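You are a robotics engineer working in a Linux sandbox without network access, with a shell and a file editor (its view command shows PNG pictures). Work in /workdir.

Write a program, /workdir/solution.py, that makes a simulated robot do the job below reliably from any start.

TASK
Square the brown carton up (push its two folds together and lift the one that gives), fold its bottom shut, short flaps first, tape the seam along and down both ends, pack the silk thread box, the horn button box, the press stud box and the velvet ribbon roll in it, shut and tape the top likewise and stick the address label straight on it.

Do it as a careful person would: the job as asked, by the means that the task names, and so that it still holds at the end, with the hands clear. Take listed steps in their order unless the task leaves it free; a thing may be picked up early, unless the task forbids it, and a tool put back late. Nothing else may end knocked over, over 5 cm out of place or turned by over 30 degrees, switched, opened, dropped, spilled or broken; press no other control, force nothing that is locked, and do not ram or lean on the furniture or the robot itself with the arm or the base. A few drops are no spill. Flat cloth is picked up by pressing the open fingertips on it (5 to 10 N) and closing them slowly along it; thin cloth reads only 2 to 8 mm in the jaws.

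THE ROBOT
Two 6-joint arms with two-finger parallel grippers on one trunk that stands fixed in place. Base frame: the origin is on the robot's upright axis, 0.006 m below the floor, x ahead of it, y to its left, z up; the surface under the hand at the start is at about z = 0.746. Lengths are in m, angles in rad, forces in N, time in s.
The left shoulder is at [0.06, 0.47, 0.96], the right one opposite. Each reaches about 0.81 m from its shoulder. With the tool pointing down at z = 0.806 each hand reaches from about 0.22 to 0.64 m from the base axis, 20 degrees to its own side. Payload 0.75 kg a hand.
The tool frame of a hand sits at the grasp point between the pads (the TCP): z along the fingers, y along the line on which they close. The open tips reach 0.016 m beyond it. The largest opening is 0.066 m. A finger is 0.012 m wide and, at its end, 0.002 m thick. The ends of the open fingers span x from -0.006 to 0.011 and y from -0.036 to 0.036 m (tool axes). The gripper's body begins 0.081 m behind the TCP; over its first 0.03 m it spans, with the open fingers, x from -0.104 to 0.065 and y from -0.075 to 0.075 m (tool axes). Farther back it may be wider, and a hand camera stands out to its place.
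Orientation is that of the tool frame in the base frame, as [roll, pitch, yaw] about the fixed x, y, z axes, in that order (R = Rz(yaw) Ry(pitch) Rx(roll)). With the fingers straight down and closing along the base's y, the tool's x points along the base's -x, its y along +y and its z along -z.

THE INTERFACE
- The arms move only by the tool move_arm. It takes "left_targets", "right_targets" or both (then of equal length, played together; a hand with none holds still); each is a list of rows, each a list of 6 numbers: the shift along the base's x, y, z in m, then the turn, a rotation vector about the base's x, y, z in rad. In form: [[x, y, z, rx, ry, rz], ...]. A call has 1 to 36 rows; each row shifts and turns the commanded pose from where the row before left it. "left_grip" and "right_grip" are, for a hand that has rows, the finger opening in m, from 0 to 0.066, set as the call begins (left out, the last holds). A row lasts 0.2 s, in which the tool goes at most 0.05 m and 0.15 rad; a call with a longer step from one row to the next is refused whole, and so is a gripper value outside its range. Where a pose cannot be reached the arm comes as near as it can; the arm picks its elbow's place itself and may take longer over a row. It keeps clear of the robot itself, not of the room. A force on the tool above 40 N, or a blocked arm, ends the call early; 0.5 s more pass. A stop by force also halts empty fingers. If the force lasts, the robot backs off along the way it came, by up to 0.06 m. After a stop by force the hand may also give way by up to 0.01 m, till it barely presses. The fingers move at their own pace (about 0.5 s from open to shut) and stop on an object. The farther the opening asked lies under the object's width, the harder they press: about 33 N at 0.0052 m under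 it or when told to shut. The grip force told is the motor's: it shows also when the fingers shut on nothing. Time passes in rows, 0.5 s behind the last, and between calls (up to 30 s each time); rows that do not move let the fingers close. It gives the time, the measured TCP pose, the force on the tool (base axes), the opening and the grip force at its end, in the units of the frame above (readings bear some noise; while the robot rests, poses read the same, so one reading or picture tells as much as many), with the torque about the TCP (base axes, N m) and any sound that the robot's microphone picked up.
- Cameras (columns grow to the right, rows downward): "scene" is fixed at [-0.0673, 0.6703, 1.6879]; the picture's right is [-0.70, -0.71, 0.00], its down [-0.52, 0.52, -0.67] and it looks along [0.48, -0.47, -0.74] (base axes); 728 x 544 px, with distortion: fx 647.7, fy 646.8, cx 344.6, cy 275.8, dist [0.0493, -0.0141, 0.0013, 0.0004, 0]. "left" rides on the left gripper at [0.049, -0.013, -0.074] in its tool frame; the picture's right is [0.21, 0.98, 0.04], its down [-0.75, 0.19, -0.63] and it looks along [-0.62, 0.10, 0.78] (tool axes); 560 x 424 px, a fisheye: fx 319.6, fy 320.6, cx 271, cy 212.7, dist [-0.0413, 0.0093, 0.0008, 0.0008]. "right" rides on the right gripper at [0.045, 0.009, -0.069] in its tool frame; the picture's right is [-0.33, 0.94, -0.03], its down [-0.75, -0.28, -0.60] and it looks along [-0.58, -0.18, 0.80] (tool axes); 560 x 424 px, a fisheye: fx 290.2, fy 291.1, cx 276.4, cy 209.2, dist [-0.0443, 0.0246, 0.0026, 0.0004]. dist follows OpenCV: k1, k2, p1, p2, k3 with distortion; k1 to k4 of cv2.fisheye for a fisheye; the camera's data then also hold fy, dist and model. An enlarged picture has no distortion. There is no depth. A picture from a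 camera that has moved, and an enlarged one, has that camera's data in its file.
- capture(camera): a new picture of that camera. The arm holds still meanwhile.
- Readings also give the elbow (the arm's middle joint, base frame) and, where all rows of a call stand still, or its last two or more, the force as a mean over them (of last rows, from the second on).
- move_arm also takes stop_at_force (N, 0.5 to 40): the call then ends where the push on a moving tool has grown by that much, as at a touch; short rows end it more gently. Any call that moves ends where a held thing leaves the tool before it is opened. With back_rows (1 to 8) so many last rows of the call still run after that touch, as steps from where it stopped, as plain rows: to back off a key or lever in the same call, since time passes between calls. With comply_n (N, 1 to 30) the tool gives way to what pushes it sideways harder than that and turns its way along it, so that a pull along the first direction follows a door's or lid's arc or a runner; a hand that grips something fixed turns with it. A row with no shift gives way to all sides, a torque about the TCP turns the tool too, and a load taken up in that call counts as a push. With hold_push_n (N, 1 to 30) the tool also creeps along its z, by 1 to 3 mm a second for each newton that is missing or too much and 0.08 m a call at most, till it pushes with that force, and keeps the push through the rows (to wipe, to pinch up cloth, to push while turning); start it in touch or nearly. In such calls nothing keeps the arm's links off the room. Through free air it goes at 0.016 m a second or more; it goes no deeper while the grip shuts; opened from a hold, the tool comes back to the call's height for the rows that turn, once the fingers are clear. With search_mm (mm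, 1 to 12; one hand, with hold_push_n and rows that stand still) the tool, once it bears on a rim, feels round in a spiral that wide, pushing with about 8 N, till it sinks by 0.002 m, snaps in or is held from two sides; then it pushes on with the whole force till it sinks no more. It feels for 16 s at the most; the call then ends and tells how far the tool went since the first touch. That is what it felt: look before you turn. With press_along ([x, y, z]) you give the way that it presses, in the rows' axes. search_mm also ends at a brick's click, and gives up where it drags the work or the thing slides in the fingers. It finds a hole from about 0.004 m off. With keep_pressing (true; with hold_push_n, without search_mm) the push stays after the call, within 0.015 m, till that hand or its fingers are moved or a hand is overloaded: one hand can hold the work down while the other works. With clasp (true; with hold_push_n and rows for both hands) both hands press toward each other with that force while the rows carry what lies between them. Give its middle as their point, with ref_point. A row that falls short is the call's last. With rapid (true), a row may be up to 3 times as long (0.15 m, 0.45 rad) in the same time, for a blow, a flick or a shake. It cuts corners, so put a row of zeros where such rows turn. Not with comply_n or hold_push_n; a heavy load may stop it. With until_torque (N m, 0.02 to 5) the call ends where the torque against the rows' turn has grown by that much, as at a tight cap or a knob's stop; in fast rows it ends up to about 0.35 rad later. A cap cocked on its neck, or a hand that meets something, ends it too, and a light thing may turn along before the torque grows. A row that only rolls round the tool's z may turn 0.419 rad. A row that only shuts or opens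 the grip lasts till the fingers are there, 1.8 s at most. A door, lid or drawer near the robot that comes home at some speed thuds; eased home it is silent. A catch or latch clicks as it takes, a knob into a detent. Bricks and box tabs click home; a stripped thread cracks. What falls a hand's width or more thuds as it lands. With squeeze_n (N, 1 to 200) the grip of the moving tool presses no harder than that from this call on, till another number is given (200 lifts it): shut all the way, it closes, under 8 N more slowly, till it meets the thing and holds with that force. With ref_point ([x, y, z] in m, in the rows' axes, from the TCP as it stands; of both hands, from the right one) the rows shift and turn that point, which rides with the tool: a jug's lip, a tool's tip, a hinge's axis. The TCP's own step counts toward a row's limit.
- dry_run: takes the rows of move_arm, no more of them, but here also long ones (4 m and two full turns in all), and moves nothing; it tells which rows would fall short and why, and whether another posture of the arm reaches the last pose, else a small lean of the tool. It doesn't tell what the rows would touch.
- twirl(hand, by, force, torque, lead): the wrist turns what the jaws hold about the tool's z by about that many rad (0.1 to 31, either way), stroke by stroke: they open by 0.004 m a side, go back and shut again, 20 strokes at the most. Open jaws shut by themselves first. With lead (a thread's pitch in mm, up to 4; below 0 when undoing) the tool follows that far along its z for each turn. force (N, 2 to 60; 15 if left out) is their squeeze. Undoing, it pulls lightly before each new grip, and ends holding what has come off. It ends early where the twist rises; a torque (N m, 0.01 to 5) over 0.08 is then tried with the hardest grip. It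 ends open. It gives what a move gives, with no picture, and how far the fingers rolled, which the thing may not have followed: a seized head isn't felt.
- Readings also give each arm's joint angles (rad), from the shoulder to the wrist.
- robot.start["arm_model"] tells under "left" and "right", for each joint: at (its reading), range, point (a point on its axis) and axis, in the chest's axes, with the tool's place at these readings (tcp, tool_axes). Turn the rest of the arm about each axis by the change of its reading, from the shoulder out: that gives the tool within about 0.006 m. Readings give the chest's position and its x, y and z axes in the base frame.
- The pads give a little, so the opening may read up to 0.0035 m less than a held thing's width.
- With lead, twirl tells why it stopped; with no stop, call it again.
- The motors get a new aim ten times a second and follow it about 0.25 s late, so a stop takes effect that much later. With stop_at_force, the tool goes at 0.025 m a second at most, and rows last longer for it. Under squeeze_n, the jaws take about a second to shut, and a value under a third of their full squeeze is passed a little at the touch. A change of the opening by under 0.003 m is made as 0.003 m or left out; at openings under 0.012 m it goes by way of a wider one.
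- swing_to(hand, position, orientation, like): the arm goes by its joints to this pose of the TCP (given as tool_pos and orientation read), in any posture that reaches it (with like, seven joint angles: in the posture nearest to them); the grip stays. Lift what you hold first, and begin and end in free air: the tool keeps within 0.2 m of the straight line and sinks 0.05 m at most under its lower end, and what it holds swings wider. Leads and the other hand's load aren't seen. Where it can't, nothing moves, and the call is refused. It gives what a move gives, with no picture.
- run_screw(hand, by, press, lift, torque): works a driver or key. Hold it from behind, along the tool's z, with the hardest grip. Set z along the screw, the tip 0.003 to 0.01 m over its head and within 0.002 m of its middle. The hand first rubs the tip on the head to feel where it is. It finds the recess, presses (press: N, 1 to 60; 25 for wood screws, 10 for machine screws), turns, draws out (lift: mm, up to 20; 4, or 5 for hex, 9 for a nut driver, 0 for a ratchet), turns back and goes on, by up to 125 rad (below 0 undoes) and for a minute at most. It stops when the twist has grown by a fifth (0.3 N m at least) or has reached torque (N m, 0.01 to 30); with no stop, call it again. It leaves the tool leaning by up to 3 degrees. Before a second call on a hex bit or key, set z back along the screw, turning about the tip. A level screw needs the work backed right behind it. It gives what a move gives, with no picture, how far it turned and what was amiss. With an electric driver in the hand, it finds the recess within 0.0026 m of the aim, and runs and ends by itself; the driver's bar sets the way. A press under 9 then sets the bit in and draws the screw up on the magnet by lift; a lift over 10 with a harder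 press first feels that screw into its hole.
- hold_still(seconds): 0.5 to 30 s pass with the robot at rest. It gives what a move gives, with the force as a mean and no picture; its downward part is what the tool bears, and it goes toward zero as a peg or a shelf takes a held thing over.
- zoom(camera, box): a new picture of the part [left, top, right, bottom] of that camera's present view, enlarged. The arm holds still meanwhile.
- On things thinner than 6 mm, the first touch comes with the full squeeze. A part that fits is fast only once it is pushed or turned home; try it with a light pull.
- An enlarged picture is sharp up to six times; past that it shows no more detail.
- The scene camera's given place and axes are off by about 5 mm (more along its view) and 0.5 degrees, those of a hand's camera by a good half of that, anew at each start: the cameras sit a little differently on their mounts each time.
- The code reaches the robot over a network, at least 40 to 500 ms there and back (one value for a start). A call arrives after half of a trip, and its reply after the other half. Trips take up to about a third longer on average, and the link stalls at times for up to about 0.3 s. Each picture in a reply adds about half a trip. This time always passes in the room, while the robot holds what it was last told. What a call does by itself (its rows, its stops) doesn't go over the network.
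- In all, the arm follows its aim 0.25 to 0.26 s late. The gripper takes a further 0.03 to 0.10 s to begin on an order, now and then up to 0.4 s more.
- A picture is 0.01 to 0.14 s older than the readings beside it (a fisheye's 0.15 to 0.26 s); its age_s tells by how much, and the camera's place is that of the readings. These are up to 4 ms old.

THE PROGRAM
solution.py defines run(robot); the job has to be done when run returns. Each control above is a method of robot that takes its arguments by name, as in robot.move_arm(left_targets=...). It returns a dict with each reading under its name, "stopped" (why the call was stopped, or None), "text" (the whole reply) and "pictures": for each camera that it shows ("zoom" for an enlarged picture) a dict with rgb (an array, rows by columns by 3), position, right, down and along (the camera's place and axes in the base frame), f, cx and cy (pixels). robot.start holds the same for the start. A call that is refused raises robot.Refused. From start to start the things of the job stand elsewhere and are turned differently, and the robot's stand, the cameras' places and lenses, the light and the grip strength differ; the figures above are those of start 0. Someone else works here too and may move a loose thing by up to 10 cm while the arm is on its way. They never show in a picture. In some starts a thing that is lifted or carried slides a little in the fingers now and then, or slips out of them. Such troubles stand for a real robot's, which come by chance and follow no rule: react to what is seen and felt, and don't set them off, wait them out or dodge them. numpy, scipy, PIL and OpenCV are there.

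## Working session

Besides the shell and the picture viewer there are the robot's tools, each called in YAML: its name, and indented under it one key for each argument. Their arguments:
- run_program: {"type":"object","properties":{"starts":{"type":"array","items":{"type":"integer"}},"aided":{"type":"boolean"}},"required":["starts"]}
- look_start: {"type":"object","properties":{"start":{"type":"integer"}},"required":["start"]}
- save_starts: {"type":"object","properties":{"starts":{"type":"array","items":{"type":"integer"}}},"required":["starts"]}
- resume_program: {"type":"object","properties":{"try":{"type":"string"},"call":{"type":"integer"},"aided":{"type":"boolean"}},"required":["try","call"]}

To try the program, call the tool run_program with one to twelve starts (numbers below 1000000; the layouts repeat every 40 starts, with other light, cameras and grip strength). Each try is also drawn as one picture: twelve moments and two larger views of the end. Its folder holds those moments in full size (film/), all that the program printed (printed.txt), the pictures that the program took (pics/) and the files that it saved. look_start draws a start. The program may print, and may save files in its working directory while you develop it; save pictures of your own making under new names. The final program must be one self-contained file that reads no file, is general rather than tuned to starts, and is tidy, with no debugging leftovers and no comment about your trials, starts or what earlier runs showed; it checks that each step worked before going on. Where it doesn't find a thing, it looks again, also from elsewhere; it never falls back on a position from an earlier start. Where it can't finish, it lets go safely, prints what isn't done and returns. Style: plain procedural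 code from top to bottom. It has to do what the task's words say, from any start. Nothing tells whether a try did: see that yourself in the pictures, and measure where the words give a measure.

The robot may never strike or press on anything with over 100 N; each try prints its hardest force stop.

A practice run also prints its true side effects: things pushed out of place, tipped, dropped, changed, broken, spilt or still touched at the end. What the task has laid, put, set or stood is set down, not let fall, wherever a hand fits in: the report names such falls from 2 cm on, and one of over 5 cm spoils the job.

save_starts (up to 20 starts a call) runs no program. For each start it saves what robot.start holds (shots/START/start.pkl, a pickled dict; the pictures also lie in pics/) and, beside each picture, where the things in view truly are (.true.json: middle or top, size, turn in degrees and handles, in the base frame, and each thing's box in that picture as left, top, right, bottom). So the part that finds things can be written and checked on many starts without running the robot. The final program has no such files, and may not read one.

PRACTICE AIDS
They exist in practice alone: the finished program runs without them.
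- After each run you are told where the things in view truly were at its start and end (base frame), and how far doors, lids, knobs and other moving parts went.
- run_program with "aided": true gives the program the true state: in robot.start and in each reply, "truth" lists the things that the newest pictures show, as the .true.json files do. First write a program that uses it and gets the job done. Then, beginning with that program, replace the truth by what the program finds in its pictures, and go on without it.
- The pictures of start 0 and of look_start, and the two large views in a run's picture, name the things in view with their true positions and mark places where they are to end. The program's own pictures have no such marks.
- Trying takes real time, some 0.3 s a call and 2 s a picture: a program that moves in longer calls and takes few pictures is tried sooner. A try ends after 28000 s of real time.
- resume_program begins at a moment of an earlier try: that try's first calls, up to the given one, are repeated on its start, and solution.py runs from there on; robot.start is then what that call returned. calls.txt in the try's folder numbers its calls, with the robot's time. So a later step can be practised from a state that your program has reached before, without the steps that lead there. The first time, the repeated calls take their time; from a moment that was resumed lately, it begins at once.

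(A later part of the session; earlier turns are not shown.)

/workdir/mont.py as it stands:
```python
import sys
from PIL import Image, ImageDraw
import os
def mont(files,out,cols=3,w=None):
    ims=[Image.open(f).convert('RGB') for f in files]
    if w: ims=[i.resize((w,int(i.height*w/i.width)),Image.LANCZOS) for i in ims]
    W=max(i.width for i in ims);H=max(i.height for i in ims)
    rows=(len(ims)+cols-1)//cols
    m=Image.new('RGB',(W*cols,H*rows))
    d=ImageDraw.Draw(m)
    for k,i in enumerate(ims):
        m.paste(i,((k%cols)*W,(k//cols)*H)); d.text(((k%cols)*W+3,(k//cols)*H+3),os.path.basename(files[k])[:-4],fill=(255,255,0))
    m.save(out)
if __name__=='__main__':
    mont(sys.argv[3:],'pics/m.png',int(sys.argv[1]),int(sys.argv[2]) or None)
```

```bash
cd /workdir && sed -n 831,1220p src/5_job.py
```

```text
def turn_over():
    """Pinch the right end of the lower near flap while the left hand holds the carton, roll the carton over
    onto its left edge, and let it swivel down in the pinch."""
    c, k = S["carton"]
    option = choose("turn the carton over", product((-15, -30, 0, -45), (55, 50, 45)), turning_margin, 0.008)
    pinching, rolling, lowering = turning_way(option)
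    travel("right", pinching + rolling + lowering, 0.036)
    hold_down(([(c + k @ [-0.055, y, LID + z], m) for z in (0.03, 0)] for y, (_, m) in
               product((0.03, 0.06, 0.08), slanting((-90, -110, -70, -130)))), 0.0, resting("right"), 12)
    go("right", *pinching[1])
    settle("right")
    go("right", *pushing("right", *pinching[2], k[:, 1] * 5), step=0.008)
    if np.linalg.norm(pose("right")[0] - pinching[2][0]) > 0.012:
        go("right", *pinching[1], step=0.008)
        raise Trouble("the lower flap doesn't give way")
    nip("right")
    go("right", *pinching[2])
    with suppress(Trouble):
        find_carton()
    if (S["carton"][0] - c) @ k[:, 1] > 0.012:
        raise Trouble("the carton has slid away from the pinch")
    unpin("left")
    rest("left")
    hold("right", "carton")
    move(right=rolling + lowering[:1], step=0.015)
    hold("right")
    move(right=lowering, step=0.008)
    grip("right", 0.02)
    go("right", *lifted_off(*lowering[-1]), step=0.015)
    note_carton(np.r_[S["place"][0][:2], S["board"][0][2] + LID], S["place"][1], [0, 0, 0, 10])
    S["taped"] = False


def open_up():
    """Crease all four flaps outward, so that a hand will fit inside."""
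    index = {"left": 0, "right": 2}

    def way(side, option, part=1.0):
        return pinch_way(index[side], option[1:], option[0] * part)

    centre_carton()
    if max(S["flaps"][::2]) > -15:
        options = {"left": product((-65, -58, -50, -44), (0.03, 0.05, 0.01, -0.01, 0.02), (40, 30, 50, 20, 35), (1, -1)),
                   "right": product((-65, -58), (0, -0.03, 0.03), (-30, -40, -50, -15), (1, -1))}
        plan = choose_pair("open the long flaps", options, way,
                           lambda side, option: margin(side, way(side, option), 0.02, skip=[FLAPS[index[side]]]), 0.036, 0.008)
        ways = {side: way(side, plan[side]) for side in SIDES}
        pinch(ways)
        move(**{side: ways[side][2:] for side in SIDES}, turn=0.07)
        wait(6)
        release({side: way(side, plan[side], 0.55) for side in SIDES})
        note_flaps({index[side]: plan[side][0] / 2 for side in SIDES})
        centre_carton()
    if max(S["flaps"][1::2]) > -15:
        bend_short_flaps(-55)
        centre_carton()
    if max(S["flaps"]) > -10:
        raise Trouble("the top flaps don't stay open")


def fetch(name):
    """Get one of the goods into the right hand."""
    if not handy("right", name, 26) and (handy("left", name) or not handy("right", name)):
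        hand_over("left", name)
    pick("right", name)


def packing_way(name, across, along):
    """The right hand's poses down into a quarter of the carton, leaning toward the middle."""
    c, k = S["carton"]

    def way(y, m):
        p, m = lowered("right", c + k @ [across * 0.035, along * y, 2 * CARD - LID], m)
        return [(p - k[:, 1] * along * back + Z * up, m) for back, up in ((0.015, 0.19), (0.015, 0.09), (0.005, 0.05), (0, 0.015), (0, 0))]

    ways = (way(y, k @ spin(Y, -across * bank) @ spin(X, along * pitch) @ spin(Z, turn) @ S["held"]["right"][0][1].T)
            for y, pitch, bank, turn in product((0.044, 0.04), (10, 5, 15, 0, 20, -8, -16), (15, 12, 18, 21), (90, -90)))
    return choose(f"pack the {name}", ways, lambda poses: margin("right", poses, width("right") + 0.008, touch=("board",)), 0.01, -0.004)


def pack(name, *quarter):
    """Set one of the goods down on the carton's floor, unless it is in there."""
    find_goods()
    rest("right")
    find_carton("right")
    if distance(S["room"][name][0][0][None], [tube_block(*S["carton"])]) > -0.01:
        if np.linalg.norm((S["carton"][0] - S["place"][0])[:2]) > 0.04:
            centre_carton()
        fetch(name)
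        travel("right", packing_way(name, *quarter))
        find_carton()
        way = packing_way(name, *quarter)
        travel("right", way)
        move(right=way[1:3], step=0.02)
        settle("right")
        move(right=way[3:], step=0.008)
        if pose("right")[0][2] < way[-1][0][2] + 0.012:
            let_go("right", name)
        move(right=way[3::-1], step=0.015)
        if S["load"]["right"]:
            raise Trouble(f"the {name} doesn't get down to the carton's floor")
    del S["room"][name]
    S["packed"].append(name)


# ---------------------------------------------------------------- the label

def peeling_way(tilt, turn, roll):
    """The left hand's poses to the label's free end, and up with it."""
    o, b = S["label"]
    p, m = o - b[:, 0] * 0.043, b @ spin(Y, tilt) @ tool(90, turn, roll)
    return [(p - m[:, 2] * 0.04 + Z * 0.05, m), (p - m[:, 2] * 0.035, m), (p, m), (p + Z * 0.04 - b[:, 0] * 0.012, m), (p + Z * 0.11, m)]


def laying_ways(turn, roll):
    """Ways for the left hand to lay the label along the seam, and to slip off it."""
    c, k = S["carton"]
    for tilt in (35, 42, 50, 28):
        m = k @ spin(Z, -90) @ spin(Y, tilt) @ tool(90, turn, roll)
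        yield [(c + k @ [0, y, LID + z], m) for y, z in ((0.055, 0.11), (0.055, 0.06), (0.055, 0.016), (0.1, 0.022), (0.13, 0.07))]


def laying_margin(way):
    return margin("left", way, 0.012, touch=CARTON)


def peel_label():
    """Peel the label off its feeder with the left hand."""
    def room(option):
        return min(margin("left", peeling_way(*option), 0.024, touch=("label", "feeder")), max(map(laying_margin, laying_ways(*option[1:]))))

    centre_carton()
    watch("left", S["label"][0], 0.3)
    find_label()
    option = choose("take the label", ((tilt, turn, roll) for turn, tilt, roll in product((0, -15, 15, -30), (20, 28, 36), (90, -90))), room)
    way = peeling_way(*option)
    travel("left", way, 0.024)
    go("left", *way[1])
    settle("left")
    go("left", *way[2], step=0.006)
    grip("left", 0.0, squeeze_n=200)
    move(left=way[3:], step=0.005)
    if label_at(*S["label"], ["right"], ("label", "feeder")) is not None:
        raise Trouble("the label has stayed on its feeder")
    S["room"]["label"], S["label grip"] = [], option[1:]
    hold("left", "label", [block(way[-1][0], S["label"][1] @ spin(Y, option[0] + 15), (0, -38, -10), (105, 38, 10))])


def stick_label():
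    """Lay the label along the seam with the left hand, and press it on with the right."""
    c, k = S["carton"]

    def dab(y, m):
        return [(c + k @ [0, y, LID + z], m) for z in (0.04, -0.01, 0.04)]

    if S["load"]["left"]:
        way = choose("lay the label on", laying_ways(*S["label grip"]), laying_margin)
        travel("left", way)
        settle("left")
        move(left=way[1:3], step=0.006)
        hold("left", "label")
    m = choose("press the label on", (k @ tool(*v) for v in product((20, 30, 10), (90, 60, 120, 30), (0, 180, 90, -90))),
               lambda m: margin("right", dab(-0.01, m)[:2], touch=CARTON, beside=resting("left")))
    travel("right", dab(-0.01, m), 0.0)
    if S["load"]["left"]:
        pin("right", c + k @ [0, -0.01, LID], m, 8)
        grip("left", 0.012)
        hold("left")
        move(left=way[3:], step=0.005)
        unpin("right")
    rest("left")
    for y in (0.015, 0.04, 0.06, -0.035):
        move(right=dab(y, m), step=0.01)
    see_carton()
    c, k = S["carton"]
    turn = label_at(c + k @ [0, 0.012, LID], k @ spin(Z, 90), SIDES, CARTON)
    if turn is None or abs(turn) > 10:
        raise Trouble("the label doesn't lie straight on the carton")


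# ---------------------------------------------------------------- the steps
# Each step begins with a look, so that it can be tried again, and ends with a check.

def prepare():
    for side in SIDES:
        take_up(side)
    survey()


def take_stock():
    o, b = S["board"]
    S["gun"], S["label"] = (o + b @ [0, -0.32, 0], b @ spin(Z, 10)), (o + b @ [0.08, 0.3, 0.075], b)
    watch("left", o + b @ [0, 0.3, 0], 0.33, tilts=(0, 10, 20))
    watch("right", S["gun"][0], 0.33, tilts=(0, 10, 20))
    find_gun()
    find_label()
    find_goods()
    S["home"], S["place"] = S["gun"], work_place()
    S["other places"] = [beside_place(*by) for by in ((-0.045, 0), (0.045, 0), (0, 12), (0, -12))]


def lay_out():
    """Bring the flat carton to where both hands have room at its folds."""
    find_flat()
    find_goods()
    for _ in range(4):
        goal, S["tilt"] = flat_place()
        make_room(goal, S["tilt"])
        if goal is S["flat"]:
            break
        slide(flat_block(*S["flat"])[0] + Z * 0.006, flat_way(goal))
        rest("right")
        find_flat()


def erect():
    for _ in range(2):
        if S["lifted"]:
            rest("left", "right")
            if abs(find_lying()[2]) < 35:
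                return
        else:
            lay_out()
        square_up()
    raise Trouble("the carton has sprung back")


def stand():
    if "carton" not in S:
        rest("left", "right")
        stand_up(*find_lying())


def stiffen():
    """Crease the short flaps. They then give more easily than the open tube shears or slides."""
    centre_carton()
    for i in (1, 3):
        if S["flaps"][i] < 12:
            crease(i)
            centre_carton()
    if min(S["flaps"][1::2]) < 8:
        raise Trouble("the short flaps haven't taken a crease")


def shut_flaps():
    """Fold the upper flaps shut, and see that the left hand has a finger well on each of the long ones."""
    centre_carton()
    if is_shut():
        hold_seam()
    else:
        if min(S["flaps"][1::2]) < 45 and S["flaps"][0] < 25:
            bend_short_flaps(105)
            centre_carton()
            if min(S["flaps"][1::2]) < 35:
                stiffen()
                raise Trouble("the short flaps don't stay in")
        fold_shut()
    rest("right")
    find_carton("right")
    (c, k), (p, m) = S["carton"], pose("left")
    tips = np.abs((p - c + np.outer([-0.034, 0.034], m[:, 1])) @ k)
    if tips[:, 0].min() < 0.012 or np.any(tips[:, 1:] > [0.099, LID + 0.012]) or not is_shut():
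        raise Trouble("the flaps aren't held flat")


def seal(aside):
    """Fold the upper flaps shut and tape them."""
    if not S["taped"]:
        shut_flaps()
        if not attempt(take_gun, hands=["right"]):
            raise Trouble("the tape gun can't be taken")
        tape()
        put_gun_back(aside)
    see_carton()
    found = np.nan
    for turn in (0, 60, 80):
        watch("right", S["carton"][0], 0.38, turn)
        found = np.fmax(found, seen_tape(look(*SIDES, at=S["carton"][0])))
        if np.all(found >= 0.1):
            break
    if np.nanmin(found) < 0.07:
        S["taped"] = False
        raise Trouble("the tape has a gap")


def upend():
    centre_carton()
    turn_over()


def tidy_gun(aside):
    """See that the gun lies about this far to the right of its first place."""
    goal = gun_place(aside) if aside else S["home"]
    see_gun()
    for _ in range(4):
        if gun_near(goal, 0.03, 18):
            return
        drag_gun(goal)
    raise Trouble("the tape gun is out of its place")


STEPS = [("finding the board", prepare), ("finding the things", take_stock), ("squaring the carton up", erect),
         ("standing it up", stand), ("creasing the short flaps", stiffen),
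         ("shutting and taping the bottom", seal, 0.07), ("putting the tape gun aside", tidy_gun, 0.07),
         ("turning the carton over", upend), ("opening the top", open_up),
         *((f"packing the {name}", pack, name, *place) for name, place in zip(GOODS, ((1, 1), (-1, 1), (-1, -1), (1, -1)))),
         ("shutting and taping the top", seal, 0.0), ("peeling the label off", peel_label), ("sticking it on", stick_label),
         ("putting the tape gun in its place", tidy_gun, 0.0)]


def draw_back(side):
    """Take a hand a little away from whatever it is near."""
    p, m = aim(side)
    ways = [[(p + by * part, m) for part in (0.3, 0.6, 1)] for by in (
        Z * up - m[:, 2] * back for up, back in ((0, 0), (0.03, 0.06), (0.07, 0.03), (0.1, 0), (0, 0.08), (0.18, 0)))]
    move(**{side: choose("draw back", ways, lambda way: margin(side, way[-1:], width(side), beside=resting(other(side))), least=-0.9)}, step=0.012)


def free_hand(side):
    """Put down what a hand holds, or note where it has dropped that, and take the hand clear. The label stays in it."""
    wait(1)
    load, gripping = S["load"][side], width(side) > 0.0008 and S["reply"][side + "_grasp_force"] > 4
    if side in S["pinned"]:
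        unpin(side)
    if load in ("gun", *GOODS) and gripping:
        draw_back(side)
        if load == "gun":
            return put_gun_back(0.0)
        return set_down(side, load, board_spots(lambda p: np.linalg.norm(p - aim(side)[0])), lambda: True)
    if load in GOODS:
        let_go(side, load)
    elif load == "gun":
        c, k, _ = moved(S["held"][side], *pose(side))[0]
        note_lying_gun(ground(c), spin(Z, heading_of(k[:, 0])))
        hold(side)
        return see_gun()
    elif load == "carton" and gripping:
        shift(side, -Z * 0.04, step=0.006)
    if load != "label":
        hold(side)
        if gripping:
            grip(side, min(0.066, width(side) + 0.016))
    draw_back(side)


def succeeds(step, *args):
    try:
        step(*args)
        return True
    except Exception as trouble:
        print("Trouble:", trouble if isinstance(trouble, Trouble) else repr(trouble))
        S["cramped"] = isinstance(trouble, Cramped)
        return False


def attempt(step, *args, hands=SIDES[::-1]):
    """Try a step a few times. After each failure the hands put down what they hold;
    if they lacked room, the carton is given another work place."""
    for _ in range(5):
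        if succeeds(step, *args):
            return True
        if S["cramped"] and "carton" in S and "left" in hands:
            S["place"], *S["other places"] = *S["other places"], S["place"]
        if not all([any(succeeds(free_hand, side) for _ in range(4)) for side in hands]):
            break
    return False


def run(robot):
    S.clear()
    S.update(robot=robot, reply=robot.start, room={}, load=dict.fromkeys(SIDES), held={side: [] for side in SIDES}, packed=[], pinned={},
             lifted=False, taped=False)
    note_errors(np.zeros(42))
    for side in SIDES:
        reset_aim(side)
    for i, (_, *step) in enumerate(STEPS):
        if not attempt(*step):
            for side in SIDES[::-1] if "place" in S else ():
                succeeds(rest, side)
            print("Not done:", ", ".join(what for what, *_ in STEPS[i:]))
            return
```

```bash
cd /workdir && cat dev/h.py dev/aid.py dev/dry.py dev/smoke.py vt.py; ls runs/110_start1/ | grep roller; grep -n "roller" runs/110_start1/printed.txt | head -30
```

```text
from scipy.optimize import least_squares
import pickle, os, time, traceback, warnings
warnings.simplefilter('ignore')
np.set_printoptions(precision=4,suppress=True,linewidth=200)
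D=DEG
DOWN=np.diag([-1.,1,-1])
VERB=[1]
class Wrap:
    def __init__(s,r,n): s.r=r; s.n=n; s.Refused=r.Refused; s.start=r.start; s.f=open('state.pkl','wb'); s.last=None; s.mid=False
    def dump(s):
        if s.last and VERB[0]:
            r=S['reply']; k,kw=s.last; o=''
            for h in SIDES:
                if h+'_targets' in kw or kw.get('hand')==h:
                    a,b=pose(h); p,m=aim(h)
                    o+=f"{h[0].upper()}{(a*1000).round().astype(int)} e{((a-p)*1000).round().astype(int)} {np.degrees(np.linalg.norm(rotvec(b@m.T))):.0f}d F{np.round(r[h+'_contact_force']).astype(int)} g{r[h+'_grip_width']*1000:.1f} "
            if o and not s.mid: print(s.n,' '.join(o.split()),r['stopped'] or '','REACH' if 'out of reach' in r['text'] else '',*[f'{k}: {v}' for k,v in r.items() if not k.startswith(('left_','right_','chest')) and 'allow' not in k and 'stop' not in k and k not in('stopped','text','time','arm_model','truth','pictures')],tline())
        s.last=None
        d={k:v for k,v in S.items() if k not in('robot','shots','fresh')}
        if 'scene' in d: d['scene']={k:v for k,v in d['scene'].items() if k not in('rgb','shade','slopes','free','robot')}
        d['reply']=d['reply']; d['reply']={k:v for k,v in d['reply'].items() if k not in('pictures','truth')}
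        pickle.dump((s.n,d),s.f); s.f.flush()
    def __getattr__(s,k):
        def f(**kw):
            s.dump(); s.n+=1; r=getattr(s.r,k)(**kw); s.last=(k,kw); s.mid=len(kw.get('left_targets',kw.get('right_targets',[])))==36 and not r['stopped']; truth(r); return r
        return f
def truth(r):
    S.setdefault('fresh',{}).update({t['name']:t for t in r.get('truth',[])})
    S.setdefault('T',{}).update({t['name']:t for t in r.get('truth',[])})
    for t in r.get('truth',[]):
        if t['name'].endswith('wall'): S['wall']=180-t['now'] if 'back' in t['name'] else t['now']
def tline():
    o=f"| W{S.get('wall',0):.0f} "; T=S['T']
    for n in sorted(T):
        t=T[n]
        if 'now' in t:
            if abs(t['now'])>2.5 and 'wall' not in n: o+=''.join(w[0] for w in n.split()[2:4]).upper()+f"={t['now']:.0f} "
        elif n in('brown carton','red tape gun')[:S.get('tn',1)]: o+=f"{n.split()[-1][0]}{[round(1000*v) for v in t.get('centre',t.get('top'))]} y{t.get('yaw'):.0f} t{t.get('tilt')} ".replace(', ',',')
    if o==S.get('tline'): return ''
    S['tline']=o
    return o
def say(*a):
    S['robot'].dump(); print('  ',*a,tline())
def load_state():
    f=open(f'/workdir/runs/{RESUME[0]}/state.pkl','rb'); o=None
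    try:
        while True:
            i,d=pickle.load(f)
            if i==int(RESUME[1]) and (o is None or d.get('staged')==i and o.get('stagename')!=d.get('stagename')): o=d
    except EOFError: return o
def run(robot):
    n=0; S.update(reply=robot.start,room={},load=dict.fromkeys(SIDES),held={s:[] for s in SIDES},packed=[],pinned={},taped=False,lifted=False)
    for s in SIDES: S[s]={}; reset_aim(s)
    if RESUME:
        n=int(RESUME[1]); f=open(f'/workdir/runs/{RESUME[0]}/state.pkl','rb')
        d=load_state()
        if 'r' in d:
            for s in SIDES: p,m=d.pop(s); reset_aim(s,(p+m@TIP,m))
            d.pop('r')
        S.update(d); S['reply']=robot.start
        if 'errors' in S: note_errors(S['errors']); S['scene']['free']=np.zeros((544,728)); S['place']=S.get('place') or 'gun' in S and work_place(); 'gun' in S and S.setdefault('home',(S['gun'][0]+S['gun'][1][:,1]*S.get('aside',0),S['gun'][1]))
    else: S['cam']={k:v for k,v in robot.start['pictures']['scene'].items() if k!='rgb'}
    S['robot']=Wrap(robot,n); truth(robot.start)
    try: main(S['robot'])
    except Exception: S['robot'].dump(); print("\n".join(l for l in traceback.format_exc().split("\n") if l.startswith("  File") or not l.startswith(" "))[-500:])
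    finally: S['robot'].dump(); print('END',S['robot'].n,round(S['reply']['time'])); print(' '*3000)
def peek(p,half=0.2):
    c=S['scene']; uv=project(c,p); h=half*c['f']/np.dot(np.array(p)-c['position'],c['along'])
    w=h*4/3; u=np.clip(uv[0],w,728-w); v=np.clip(uv[1],h,544-h)
    return S['robot'].zoom(camera='scene',box=[int(max(0,u-w)),int(max(0,v-h)),int(min(728,u+w)),int(min(544,v+h))])
def cap(c='scene'): return S['robot'].capture(camera=c)
def variant(starts):
    b=np.array(S['T']['black project board']['centre'][:2])
    P={0:(.469,-.283),1:(.419,-.157),2:(.42,-.164),3:(.522,-.234),4:(.483,-.283),5:(.483,-.093),6:(.469,-.148),7:(.45,-.178),8:(.485,-.198),9:(.441,-.153),10:(.464,-.194),11:(.482,-.305),12:(.403,-.207),13:(.39,-.405),14:(.479,-.331),15:(.482,-.172),16:(.479,-.136),17:(.504,-.105),18:(.456,-.226),19:(.458,-.123)}
    return int(np.argmin([np.linalg.norm(b-P[s]) for s in starts]))
def wall(): return S['wall']
def ang(n): return S['T'][f'brown carton {n} flap']['now']
def tboard():
    b=S['T']['black project board']; return np.array(b['centre'])+Z*0.006,rot(Z*(b['yaw']+90)*D)
def tcarton():
    """middle of the walls; axes: x front->back wall, y right->left wall, z toward the bottom flaps"""
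    c={k:np.array(S['T'][('brown carton '+k).strip()]['centre']) for k in('','back wall','left wall','right wall')}
    y=unit(c['left wall']-c['right wall']); x=c['back wall']-c['']; x=unit(x-y*(x@y))
    return sum(c.values())/4,np.column_stack([x,y,np.cross(x,y)])
def flat():
    t=S['T']['brown carton left wall']; i=S['T']['brown carton inside']; C=rot(Z*(i['yaw']+90)*D)
    o=np.array(t['centre'])+C@[0,0.075,0]; o[2]=S['T']['black project board']['foot_top_z'][1]
    return o,C
def sync():
    for s in SIDES: take_up(s)
def cstate():
    c,K=tcarton(); say('carton',(c*1000).round(),'x',K[:,0].round(2),'z',K[:,2].round(2))
def qs(side,p,m): print(side,posture(side,p,m))
def gunframe():
    o,B=tboard(); return o+B@[0.007,-0.321,0],B@rot(Z*10*D)
def lean(tilt, heading=90):
    """The direction that is tilt degrees from straight down, toward a heading."""
    t, h = tilt * DEG, heading * DEG
    return np.array([np.sin(t) * np.cos(h), np.sin(t) * np.sin(h), -np.cos(t)])


def lab():
    t=S['T']['address label']; say('label',t['centre'],t['yaw'],t['tilt'],t['foot_top_z'])

import sys
def tblock(n):
    t=S['T'][n]; return [(np.array(t['centre']),rot(Z*t['yaw']*D),np.array(t['size'])/2)]
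def I(v): return str(np.round(v).astype(int).tolist()).replace(' ','')
def skew(): return S['board'][0]-tboard()[0]
def dry_survey():
    o,B=S['board']=tboard(); S['gun']=gunframe(); S['label']=o+B@[.08,.3,.075],B
    S['room']={'board':[block(o,B,(-200,-600,-100),(600,600,0))],'feeder':[block(o,B,(42,240,0),(165,360,76))],'label':[block(o,B,(22,262,72),(137,338,77))],
      'leaflet':[block(o+B@[0.2,0,-0.012],B@rot(Y*30*D),(0,-280,0),(100,340,300))],'gun':gun_blocks(*gunframe())}
    for n in GOODS: S['room'][n]=tblock(n)
    S['flat']=flat() if 'brown carton left wall' in S['T'] else (o+B@[0.005,0.18,0],B); dry_find_flat()
_slide=slide
def slide(spot,places):
    print('   SLIDE',I((places[-1][0]-places[0][0])@S['board'][1]*1000),round(heading_of(places[0][1].T@places[-1][1][:,0]))); _slide(spot,places); S['slid']=places[-1]; S.pop('slid') if 'carton' in S else 0
    if DRY and 'carton' not in S: S['flat']=places[-1]
_drag=drag_gun
def drag_gun(g): print('   DRAG gun',I((g[0]-S['gun'][0])*1000),round(heading_of(S['gun'][1].T@g[1][:,0]))); _drag(g)
def dry_find_gun(): note_lying_gun(*(S['gun'] if 'home' in S else gunframe()))
_pushing=pushing
def pushing(side,p,m,f): return (p,m) if DRY and (side in S['pinned'] or sys._getframe(1).f_code.co_name=='level') else _pushing(side,p,m,f)
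_aside=move_aside
def move_aside(n,*f): print('   ASIDE',n[:5]); _aside(n,*f)
def dry_find_flat(): S['room']['walls']=[block(*S['flat'],(-126,-362,0),(126,0,12))]
RNG=None
def dry_find_carton(*free):
    if RNG and len(free)==2:
        c,k=S['carton']; note_carton(c+RNG.normal(0,0.006,3)*[1,1,0],spin(Z,RNG.normal(0,1.5))@k,S['flaps'],S['shear'])
def dry_find_lying(): return *S['room']['walls'][0][:2],0
def off_survey(r): return 'board',I((S['board'][0]-tboard()[0])*1000),'zero',I(ZERO['left']*1000),I(ZERO['right']*1000)
def off_find_flat(r): g=S.pop('slid',0); return I((S['flat'][0]-skew()-flat()[0])*1000),*(['miss',I((S['flat'][0]-g[0])@g[1]*1000),round(heading_of(g[1].T@S['flat'][1][:,0]))] if g else [])
def off_find_gun(r): t=S['T']['red tape gun']; return I((S['gun'][0]-skew()-t['centre']+S['gun'][1]@Z*.029)*1000),round(heading_of(S['gun'][1][:,0])-t['yaw']),*(['TILT',t['tilt'],round(S['gun'][1][2,2],1)] if t['tilt']>5 or S['gun'][1][2,2]<.9 else [])
def off_find_label(r): return I((S['label'][0]-skew()-S['T']['address label']['centre'])*1000),
def off_find_good(r,n,side):
    a,b=S['room'][n][0],tblock(n)[0]; return n[:5],I((a[0]-skew()-b[0])*1000),round((heading_of(a[1][:,0])-S['T'][n]['yaw']+90)%180-90)*('roll' not in n),I((a[2]-b[2])*2000),'t',S['T'][n]['tilt']
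def off_find_lying(r): return I((r[0]-skew()-tcarton()[0])*1000),round(r[2])
def off_find_carton(r,*a):
    c,k=S['carton']; up=c[2]-S['board'][0][2]>0.08; names=('back','left','front','right') if up else ('front','left','back','right'); F=S['fresh']; e=[]; f=[]
    for i,n in enumerate(names):
        w='brown carton'+('' if n=='front' else f' {n} wall'); fl=f"brown carton {n} {'bottom' if up else 'top'} flap"
        if w in F: e.append((wall_frame(c,k,i,S['shear'])[0]-skew()-F[w]['centre'])[:2]*1000)
        f.append(f"{S['flaps'][i]:.0f}"+('?' if fl not in F else f"({F[fl]['now']:.0f})" if abs(F[fl]['now']-S['flaps'][i])>3 else ''))
    return I(np.mean(e,0)),round(np.abs(e).max()),'at',I((c-S['place'][0])[:2]*1000),round(heading_of(S['place'][1].T@k[:,0])),'sh',round(S['shear']),'fl',*f
def off_find_roller(r):
    t=S['T']['red tape gun']; p,m=pose('right'); G0=m@S['roller'][1]
    h=np.array(t['handles'][0]) if 'handles' in t else None
    def res(v):
        G=rot(v)@G0; r=[np.arccos(G[2,2])-t['tilt']*D,np.cross(G[:,0],[np.cos(t['yaw']*D),np.sin(t['yaw']*D),0])[2],*(v*0.02)]
        return r+(list((h-t['centre']-G@[-0.094,-0.017,0])/0.095) if h is not None else list(np.cross(G[:,1],G0[:,1])*0.2))
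    s=least_squares(res,np.zeros(3)); G=rot(s.x)@G0; R=t['centre']+G@[0.141,-0.051,0]+skew()
    return I(np.degrees(rotvec(G0.T@G))),I(S['carton'][1].T@(p+m@S['roller'][0]-R)*1000),'slip',I(np.degrees(rotvec(S['roller'][1]@GUN_GRASP)))
def off_seen_tape(r,*a): return ' '.join('-' if v!=v else f'{v*100:.0f}' for v in r),
def dry_find_roller():
    v=np.r_[0,0,0,0,float(os.environ.get("SW",0))*DEG,0]; note_gun(*gun_in_jaws(v)); return v
def dry_label_at(o,m,s,u): return 0 if u==CARTON else None
def off_label_at(r,*a): return 'label',r
def dry_seen_tape(*a): return np.ones(3)
_look=look
def look(*a,**k): return [] if DRY else _look(*a,**k)
_fit=fit; _best_fit=best_fit; LAST={}
def fit(model,*a):
    r=_fit(model,*a); LAST.update(m=model,r=r); return r
def best_fit(model,*a):
    old=LAST.get('b') if sys._getframe(1).f_code.co_name=='fitted' else None
    r=_best_fit(model,*a); b=old if old and (old[1][2]-.2).sum()>(r[2]-.2).sum() else (model,r); LAST.update(m=b[0],r=b[1],b=b); return r
def overlay(name):
    ims=[]
    for c,e,b in LAST['m'](LAST['r'][0]):
        sc=480/c['rgb'].shape[1]; im=cv2.resize((255*(c['rgb']/255.)**0.7).astype(np.uint8),(480,round(c['rgb'].shape[0]*sc)),interpolation=cv2.INTER_AREA)
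        for u in (project(c,e[in_view(c,e[:,0],b),0])+0.5)*sc-0.5: cv2.circle(im,tuple(np.rint(u*16).astype(int).tolist()),10,(0,255,0),-1,cv2.LINE_AA,4)
        ims.append(cv2.resize(im,(480,362)))
    cv2.imwrite(f"v{S['robot'].n:03d}_{name}.jpg",np.hstack(ims)[:,:,::-1])
def hook(name):
    f=globals()[name]
    def g(*a):
        if DRY: return globals().get('dry_'+name,lambda *a:None)(*a)
        S['fresh']={}; t=time.process_time(); LAST.clear()
        try: r=f(*a)
        finally:
            if LAST: overlay(name[5:])
        try: o=globals()['off_'+name](r,*a)
        except Exception as e: o=(str(r)[:30] if name!='find_board' else '',)
        say(name[5:],*((f"q{LAST['r'][2].mean():.2f}/{len(LAST['r'][2])}",) if LAST else ()),*o,*([f'{time.process_time()-t:.0f}s'] if time.process_time()-t>8 else [])); return r
    globals()[name]=g
for _n in [n for n in globals() if n in('survey','label_at') or n.startswith(('find_','seen_')) and n!='find_goods']: hook(_n)
STAGES='survey things square stand brace seal1 aside turn open silk horn press velvet seal2 peel label tidy end'.split()
class Done(Exception): pass
def staged(first='survey',last='end'):
    def stage(n):
        if STAGES.index(n)<STAGES.index(first): return False
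        S.update(staged=S['robot'].n,stagename=n); S['robot'].dump(); print('STAGE',n,'at',S['robot'].n)
        if STAGES.index(n)>STAGES.index(last): raise Done
        return True
    try:
        for n,(_,*step) in zip(STAGES,STEPS):
            if stage(n):
                if DRY and not os.environ.get('AT'): step[0](*step[1:])
                elif not attempt(*step): print('GAVE UP',n); return
        stage('end')
    except Done: pass
_choose=choose
def choose(what,options,score,enough=0.015,least=0.002):
    t=time.time(); b=_choose(what,options,score,enough,least); s=score(b)
    if s<enough or time.time()-t>3: print(f'   TIGHT {what}: {s*1000:.0f} ({time.time()-t:.0f}s)')
    return b
_margin=margin; CALLS=[]
def margin(side,poses,opening=0.0,near=None,**o):
    v=_margin(side,poses,opening,near,**o); CALLS.append((v,side,poses,opening,near,o)); del CALLS[:-1500]; return v
def explain(side,poses,opening,near,o):
    global LOW,HIGH
    out=[]; bad=0
    for j,at in enumerate(poses):
        lo,hi=LOW,HIGH; LOW,HIGH=lo-9,hi+9; q=posture(side,*at); LOW,HIGH=lo,hi; qq=postures(side,poses)[1]; q=qq[j] if qq else q
        if q is None: d=np.linalg.norm(at[0]-at[1]@(Z*HAND+TIP)-SHOULDER[side]); out.append(f'far{d*1000:.0f}'); bad=max(bad,d-0.59); continue
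        s=np.minimum(q-LOW,HIGH-q); c={f'q{s.argmin()}={q[s.argmin()]:.2f}':slack(side,q)}; sk=set(S['room'])
        c['robot']=clearance(side,q,opening,skip=sk,beside=o.get('beside',()))
        if near: c['near']=clearance(side,q,opening,skip=sk,near=near[j])
        for n in S['room']:
            if n not in o.get('skip',()): c[n]=clearance(side,q,opening,skip=sk-{n},touch=o.get('touch',()))
        n=min(c,key=c.get); out.append(f'{n}:{c[n]*1000:.0f}' if c[n]<0.012 else f'({q[3]:.1f},{q[4]:.1f},{q[5]:.1f})' if j in(0,len(poses)-1) else '.'); bad=max(bad,0.012-c[n])
    return bad,side[0]+' z'+str(poses[0][1][:,2].round(2))+' '+' '.join(out)
def why(n=3):
    for side in SIDES:
        for b,t in sorted(explain(*c[1:]) for c in CALLS if c[1]==side and c[0]<0.012)[:n]: print('   WHY',t)
_choose2=choose
def choose(what,options,score,enough=0.015,least=0.002):
    if not isinstance(options,type(x for x in ())) or 'flaps' not in what and 'turn the' not in what: CALLS.clear()
    try: b=_choose2(what,options,score,enough,least)
    except Trouble:
        if os.environ.get('W'): why()
        raise
    finally: CALLS.clear()
    if os.environ.get('W') and score(b)<enough: why(1)
    return b
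_move=move
def slowly(n):
    """split the next moves into single poses, for n calls"""
    global move
    left=[n]
    def f(l=None,r=None,**k):
        l=k.pop('left',l); r=k.pop('right',r)
        if k.get('step')==0.045: return _move(l,r,**k)
        for i in range(len(l or r)):
            _move(l and [l[i]],r and [r[i]],**k); left[0]-=1
            if left[0]==0: peek(S['carton'][0]+Z*0.08,0.13); raise Done
        return True
    move=f
_travel=travel
def travel(side,way,opening=None):
    if os.environ.get('TR'):
        q0=S[side]['q']; q1=(postures(side,way)[1] or postures(side,way[:1])[1] or [q0])[0]; w=max(width(side),opening or 0); b=resting(other(side))
        print('   TRAVEL',side,q0.round(2),q1.round(2),[round(clearance(side,q,w,beside=b)*1000) for q in(q0,q1)],I(forward(side,q0)[2]*1000),explain(side,[forward(side,q0)[2:]],w,None,dict(beside=b))[1][-20:])
    _travel(side,way,opening)
import sys,os,io,contextlib,json,glob
os.chdir('/tmp'); G={}; exec(compile(open(os.environ.get('SOL','/workdir/solution.py')).read(),'/workdir/solution.py','exec'),G); globals().update(G)
class Fake:
    class Refused(Exception): pass
    def __init__(s,start):
        if RESUME:
            f=open(f'/workdir/runs/{RESUME[0]}/state.pkl','rb')
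            while True:
                i,d=pickle.load(f)
                if i==int(RESUME[1]): break
            s.start=d.get('reply',d.get('r'))
        else:
            n=start; start%=20; s.start=pickle.load(open(f'/workdir/shots/{start}/start.pkl','rb')); s.start['truth']=sum([(lambda t:t if isinstance(t,list) else t['things'])(json.load(open(f))) for f in glob.glob(f'/workdir/shots/{start}/pics/*.true.json')],[])
            if n>=100:
                g=G['RNG']=np.random.default_rng(n); b=[dict(t) for t in s.start['truth'] if 'board' in t['name']][0]; yaw=g.uniform(-15,15); R=spin(Z,yaw-90-b['yaw'])
                o=spin(Z,yaw)@[g.uniform(.415,.518),g.uniform(-.295,-.04-.004*(yaw+15)),g.uniform(.736,.755)]; print('LAYOUT',I(o*1000),round(yaw))
                for t in s.start['truth']:
                    if 'centre' in t: t['centre']=list(o+R@(np.array(t['centre'])-b['centre']))
                    if 'yaw' in t: t['yaw']+=yaw-90-b['yaw']
                    if 'foot_top_z' in t: t['foot_top_z']=[z+o[2]-b['centre'][2] for z in t['foot_top_z']]
        s.r=dict(s.start,stopped=None,text=''); s.cmd={}
    def put(s,h,p,m,near):
        s.cmd[h]=p,m; s.r[h+'_tool_pos']=p; s.r[h+'_orientation']=Rotation.from_matrix(m).as_euler('xyz')
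        lo,hi=G['LOW'],G['HIGH']; G['LOW'],G['HIGH']=lo-1,hi+1; b0=BASE[h]; BASE[h]=SHOULDER[h],np.eye(3); q=posture(h,p+m@TIP,m,np.sign(near[4])); BASE[h]=b0; G['LOW'],G['HIGH']=lo,hi
        if q is not None: s.r[h+'_joint angles']=np.insert(q*MIRROR[h],2,0)
    def move_arm(s,**k):
        s.r=dict(s.r)
        for h in SIDES:
            if h+'_targets' in k:
                p,m=s.cmd.get(h,(S[h]['sent'][0]-S[h]['sent'][1]@TIP,S[h]['sent'][1]))
                for r in k[h+'_targets']: p=p+r[:3]; m=rot(r[3:])@m
                s.put(h,p,m,sys._getframe(2).f_locals['arms'][h]['q']); n=len(k[h+'_targets'])
                if h+'_grip' in k:
                    w=0.003; tip=p+m@TIP
                    if 'gun' in S and np.linalg.norm(tip-gun_way(S['gun'],0)[-1][0])<0.07: w=0.0216 if abs(S['gun'][1][2,2])>.7 else 0.034
                    for g in GOODS:
                        if g in S.get('room',{}) and distance(tip[None],S['room'][g])<0: w=2*S['room'][g][0][2][1]
                    s.r[h+'_grip_width']=max(w,k[h+'_grip'])
        s.r['time']+=0.2*n+0.8; f=sys._getframe(5); s.r['heard']='rip' if f.f_code.co_name=='roll_wall' and f.f_locals.get('depth',0)>=24 else ''
        return s.r
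    def swing_to(s,hand,position,orientation,like):
        s.r=dict(s.r); s.put(hand,np.array(position),Rotation.from_euler('xyz',orientation).as_matrix(),np.delete(like,2)*MIRROR[hand]); return s.r
    def __getattr__(s,k): return lambda **kw:s.r
o=io.StringIO(); G['DRY']=True; G['lead']=lambda *a:np.zeros(6)
with contextlib.redirect_stdout(o): run(Fake(int(sys.argv[1]) if len(sys.argv)>1 else 7))
t=o.getvalue().strip().split('\n'); print('\n'.join(l[:200] for l in (t if os.environ.get('V') else [l for l in t[-12:] if 'File' not in l or ' in ' in l and not any(w in l for w in (' run',' main',' staged',' job',' choose'))] if any('Trouble' in l or 'Error' in l for l in t) else t[-1:]) if '^^' not in l))
exec(open('/workdir/vt.py').read())
run='097_start12'; st=states(run); states=lambda r:st
def look(*a,**k): return [c for c in cs if c['name'] in (*a,'scene')]
for name,f in dict(gun=find_gun,label=find_label,good=lambda:find_good('silk thread box','left'),flat=find_flat,lying=find_lying,carton=find_carton,roller=find_roller).items():
    n=int(os.path.basename(sorted(glob.glob(rdir(run)+f'/v*_{name}.jpg'))[0])[1:4]); cs=at_call(run,n,2 if name=='roller' else 3); f(); print(name,end=' ')
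cs=at_call(run,806,3); c,k=S['carton']; print(seen_tape(cs).shape,label_at(c + k @ [0, 0.012, LID], k @ spin(Z, 90), SIDES, CARTON))
import pickle,glob,sys,json,time,os
for _f in sorted(glob.glob('/workdir/src/*.py')): exec(compile(open(_f).read(),_f,'exec'))
np.set_printoptions(precision=2,suppress=True,linewidth=200)
def rdir(run): return glob.glob(f'/workdir/runs/{run}' + ('' if 'start' in run else '*'))[0]
def states(run):
    f=open(rdir(run)+'/state.pkl','rb'); o={}
    while True:
        try: i,d=pickle.load(f); o[i]=d
        except EOFError: return o
def loadpic(f):
    c=json.load(open(f[:-4]+'.json')); c={k:(np.array(v) if isinstance(v,list) else v) for k,v in c.items()}
    c['rgb']=cv2.imread(f)[:,:,::-1].copy(); return c
def draw(views,scale=1,col=(0,255,0),ims=None):
    out=[]
    for i,(c,e,b) in enumerate(views):
        im=ims[i] if ims else cv2.resize((255*(c['rgb']/255.)**0.7).astype(np.uint8),None,fx=scale,fy=scale)
        s=in_view(c,e[:,0],b)
        for u in (project(c,e[s,0])+0.5)*scale-0.5: cv2.circle(im,tuple(np.rint(u*16).astype(int).tolist()),14,col,-1,cv2.LINE_AA,4)
        out.append(im)
    return out
def tile(ims,cols=3,w=None):
    w=w or ims[0].shape[1]; ims=[cv2.resize(i,(w,round(i.shape[0]*w/i.shape[1])),interpolation=cv2.INTER_AREA) for i in ims]; h=max(i.shape[0] for i in ims)
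    o=np.zeros((h*-(-len(ims)//cols),w*cols,3),np.uint8)
    for j,i in enumerate(ims): o[j//cols*h:j//cols*h+i.shape[0],j%cols*w:(j%cols+1)*w]=i
    cv2.imwrite('/workdir/pics/m.png',o[:,:,::-1])
def shot(s):
    r=pickle.load(open(f'/workdir/shots/{s}/start.pkl','rb')); T={}
    for f in glob.glob(f'/workdir/shots/{s}/pics/*.true.json'):
        t=json.load(open(f)); T.update({x['name']:x for x in (t if isinstance(t,list) else t['things'])})
    S.update(reply=r,T=T,held={h:[] for h in SIDES}); note_errors(np.zeros(42))
    return [prepared(n,p) for n,p in r['pictures'].items()]
def tb():
    b=S['T']['black project board']; return np.r_[np.array(b['centre'])+Z*0.006,(b['yaw']+90)*DEG]
def tour(run):
    st=states(run); pics=[l.split() for l in open(rdir(run)+'/printed.txt') if l.startswith('PIC')]
    files=[f for f in sorted(glob.glob(rdir(run)+'/pics/*.png')) if '000_' not in f and 'scene' not in f][-len(pics):]
    def get(j):
        d=st[int(pics[j][1])]; S.update(reply=d['reply'],T=d['T']); return prepared(pics[j][2],loadpic(files[j]))
    return get
def ortho(c,o,m,xr,yr,z,res=0.5):
    y,x=np.mgrid[yr[1]:yr[0]:-res,xr[0]:xr[1]:res]; im=sample((255*(c['rgb']/255.)**.7).astype(np.uint8),project(c,o+np.stack([x,y,x*0+z],-1)@m.T/1000))
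    for gx in range(-(-xr[0]//20)*20,xr[1],20):
        u=int((gx-xr[0])/res); cv2.putText(im,str(gx),(u-10,10),0,0.35,(255,255,0),1)
        for gy in range(-(-yr[0]//20)*20,yr[1],20):
            v=int((yr[1]-gy)/res); cv2.drawMarker(im,(u,v),(0,255,255),cv2.MARKER_CROSS,4); cv2.putText(im,str(gy),(1,v+3),0,0.35,(255,255,0),1)
    return im
def cams(run,call,*files):
    st=states(run); S.update(st[call]); note_errors(S['errors'])
    return [prepared(f.split('_')[1].replace('zoom','scene'),loadpic(f'{rdir(run)}/pics/{f}.png')) for f in files]
def at_call(run,call,n=3):
    """the cameras of the n pictures taken up to this call"""
    calls=[int(l.split()[0]) for l in open(rdir(run)+'/calls.txt') if l.split()[-1] in('capture','zoom')]
    files=[os.path.basename(f)[:-4] for f in sorted(glob.glob(rdir(run)+'/pics/*.png'),key=lambda f:int(os.path.basename(f).split('_')[0])) if '/000_' not in f]
    m=list(zip(calls[::-1],files[::-1]))[::-1]
    return cams(run,call,*[f for c,f in m if c<=call][-n:])
S['taped']=False
v294_roller.jpg
v331_roller.jpg
v667_roller.jpg
v673_roller.jpg
v697_roller.jpg
v703_roller.jpg
v727_roller.jpg
v766_roller.jpg
182:   roller q0.66/102 [0,1,0] [2,1,-1] slip [0,-7,1] 
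504:   roller q0.64/93 [-1,1,0] [0,0,0] slip [0,-4,1] 
```

```bash
cd /workdir && python3 mont.py 2 900 runs/110_start1/v331_roller.jpg runs/110_start1/v667_roller.jpg runs/110_start1/v697_roller.jpg runs/110_start1/v766_roller.jpg; ls -la pics/m.png
```

```text
-rw-r--r-- 1 agent agent 1631608 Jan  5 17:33 pics/m.png
```

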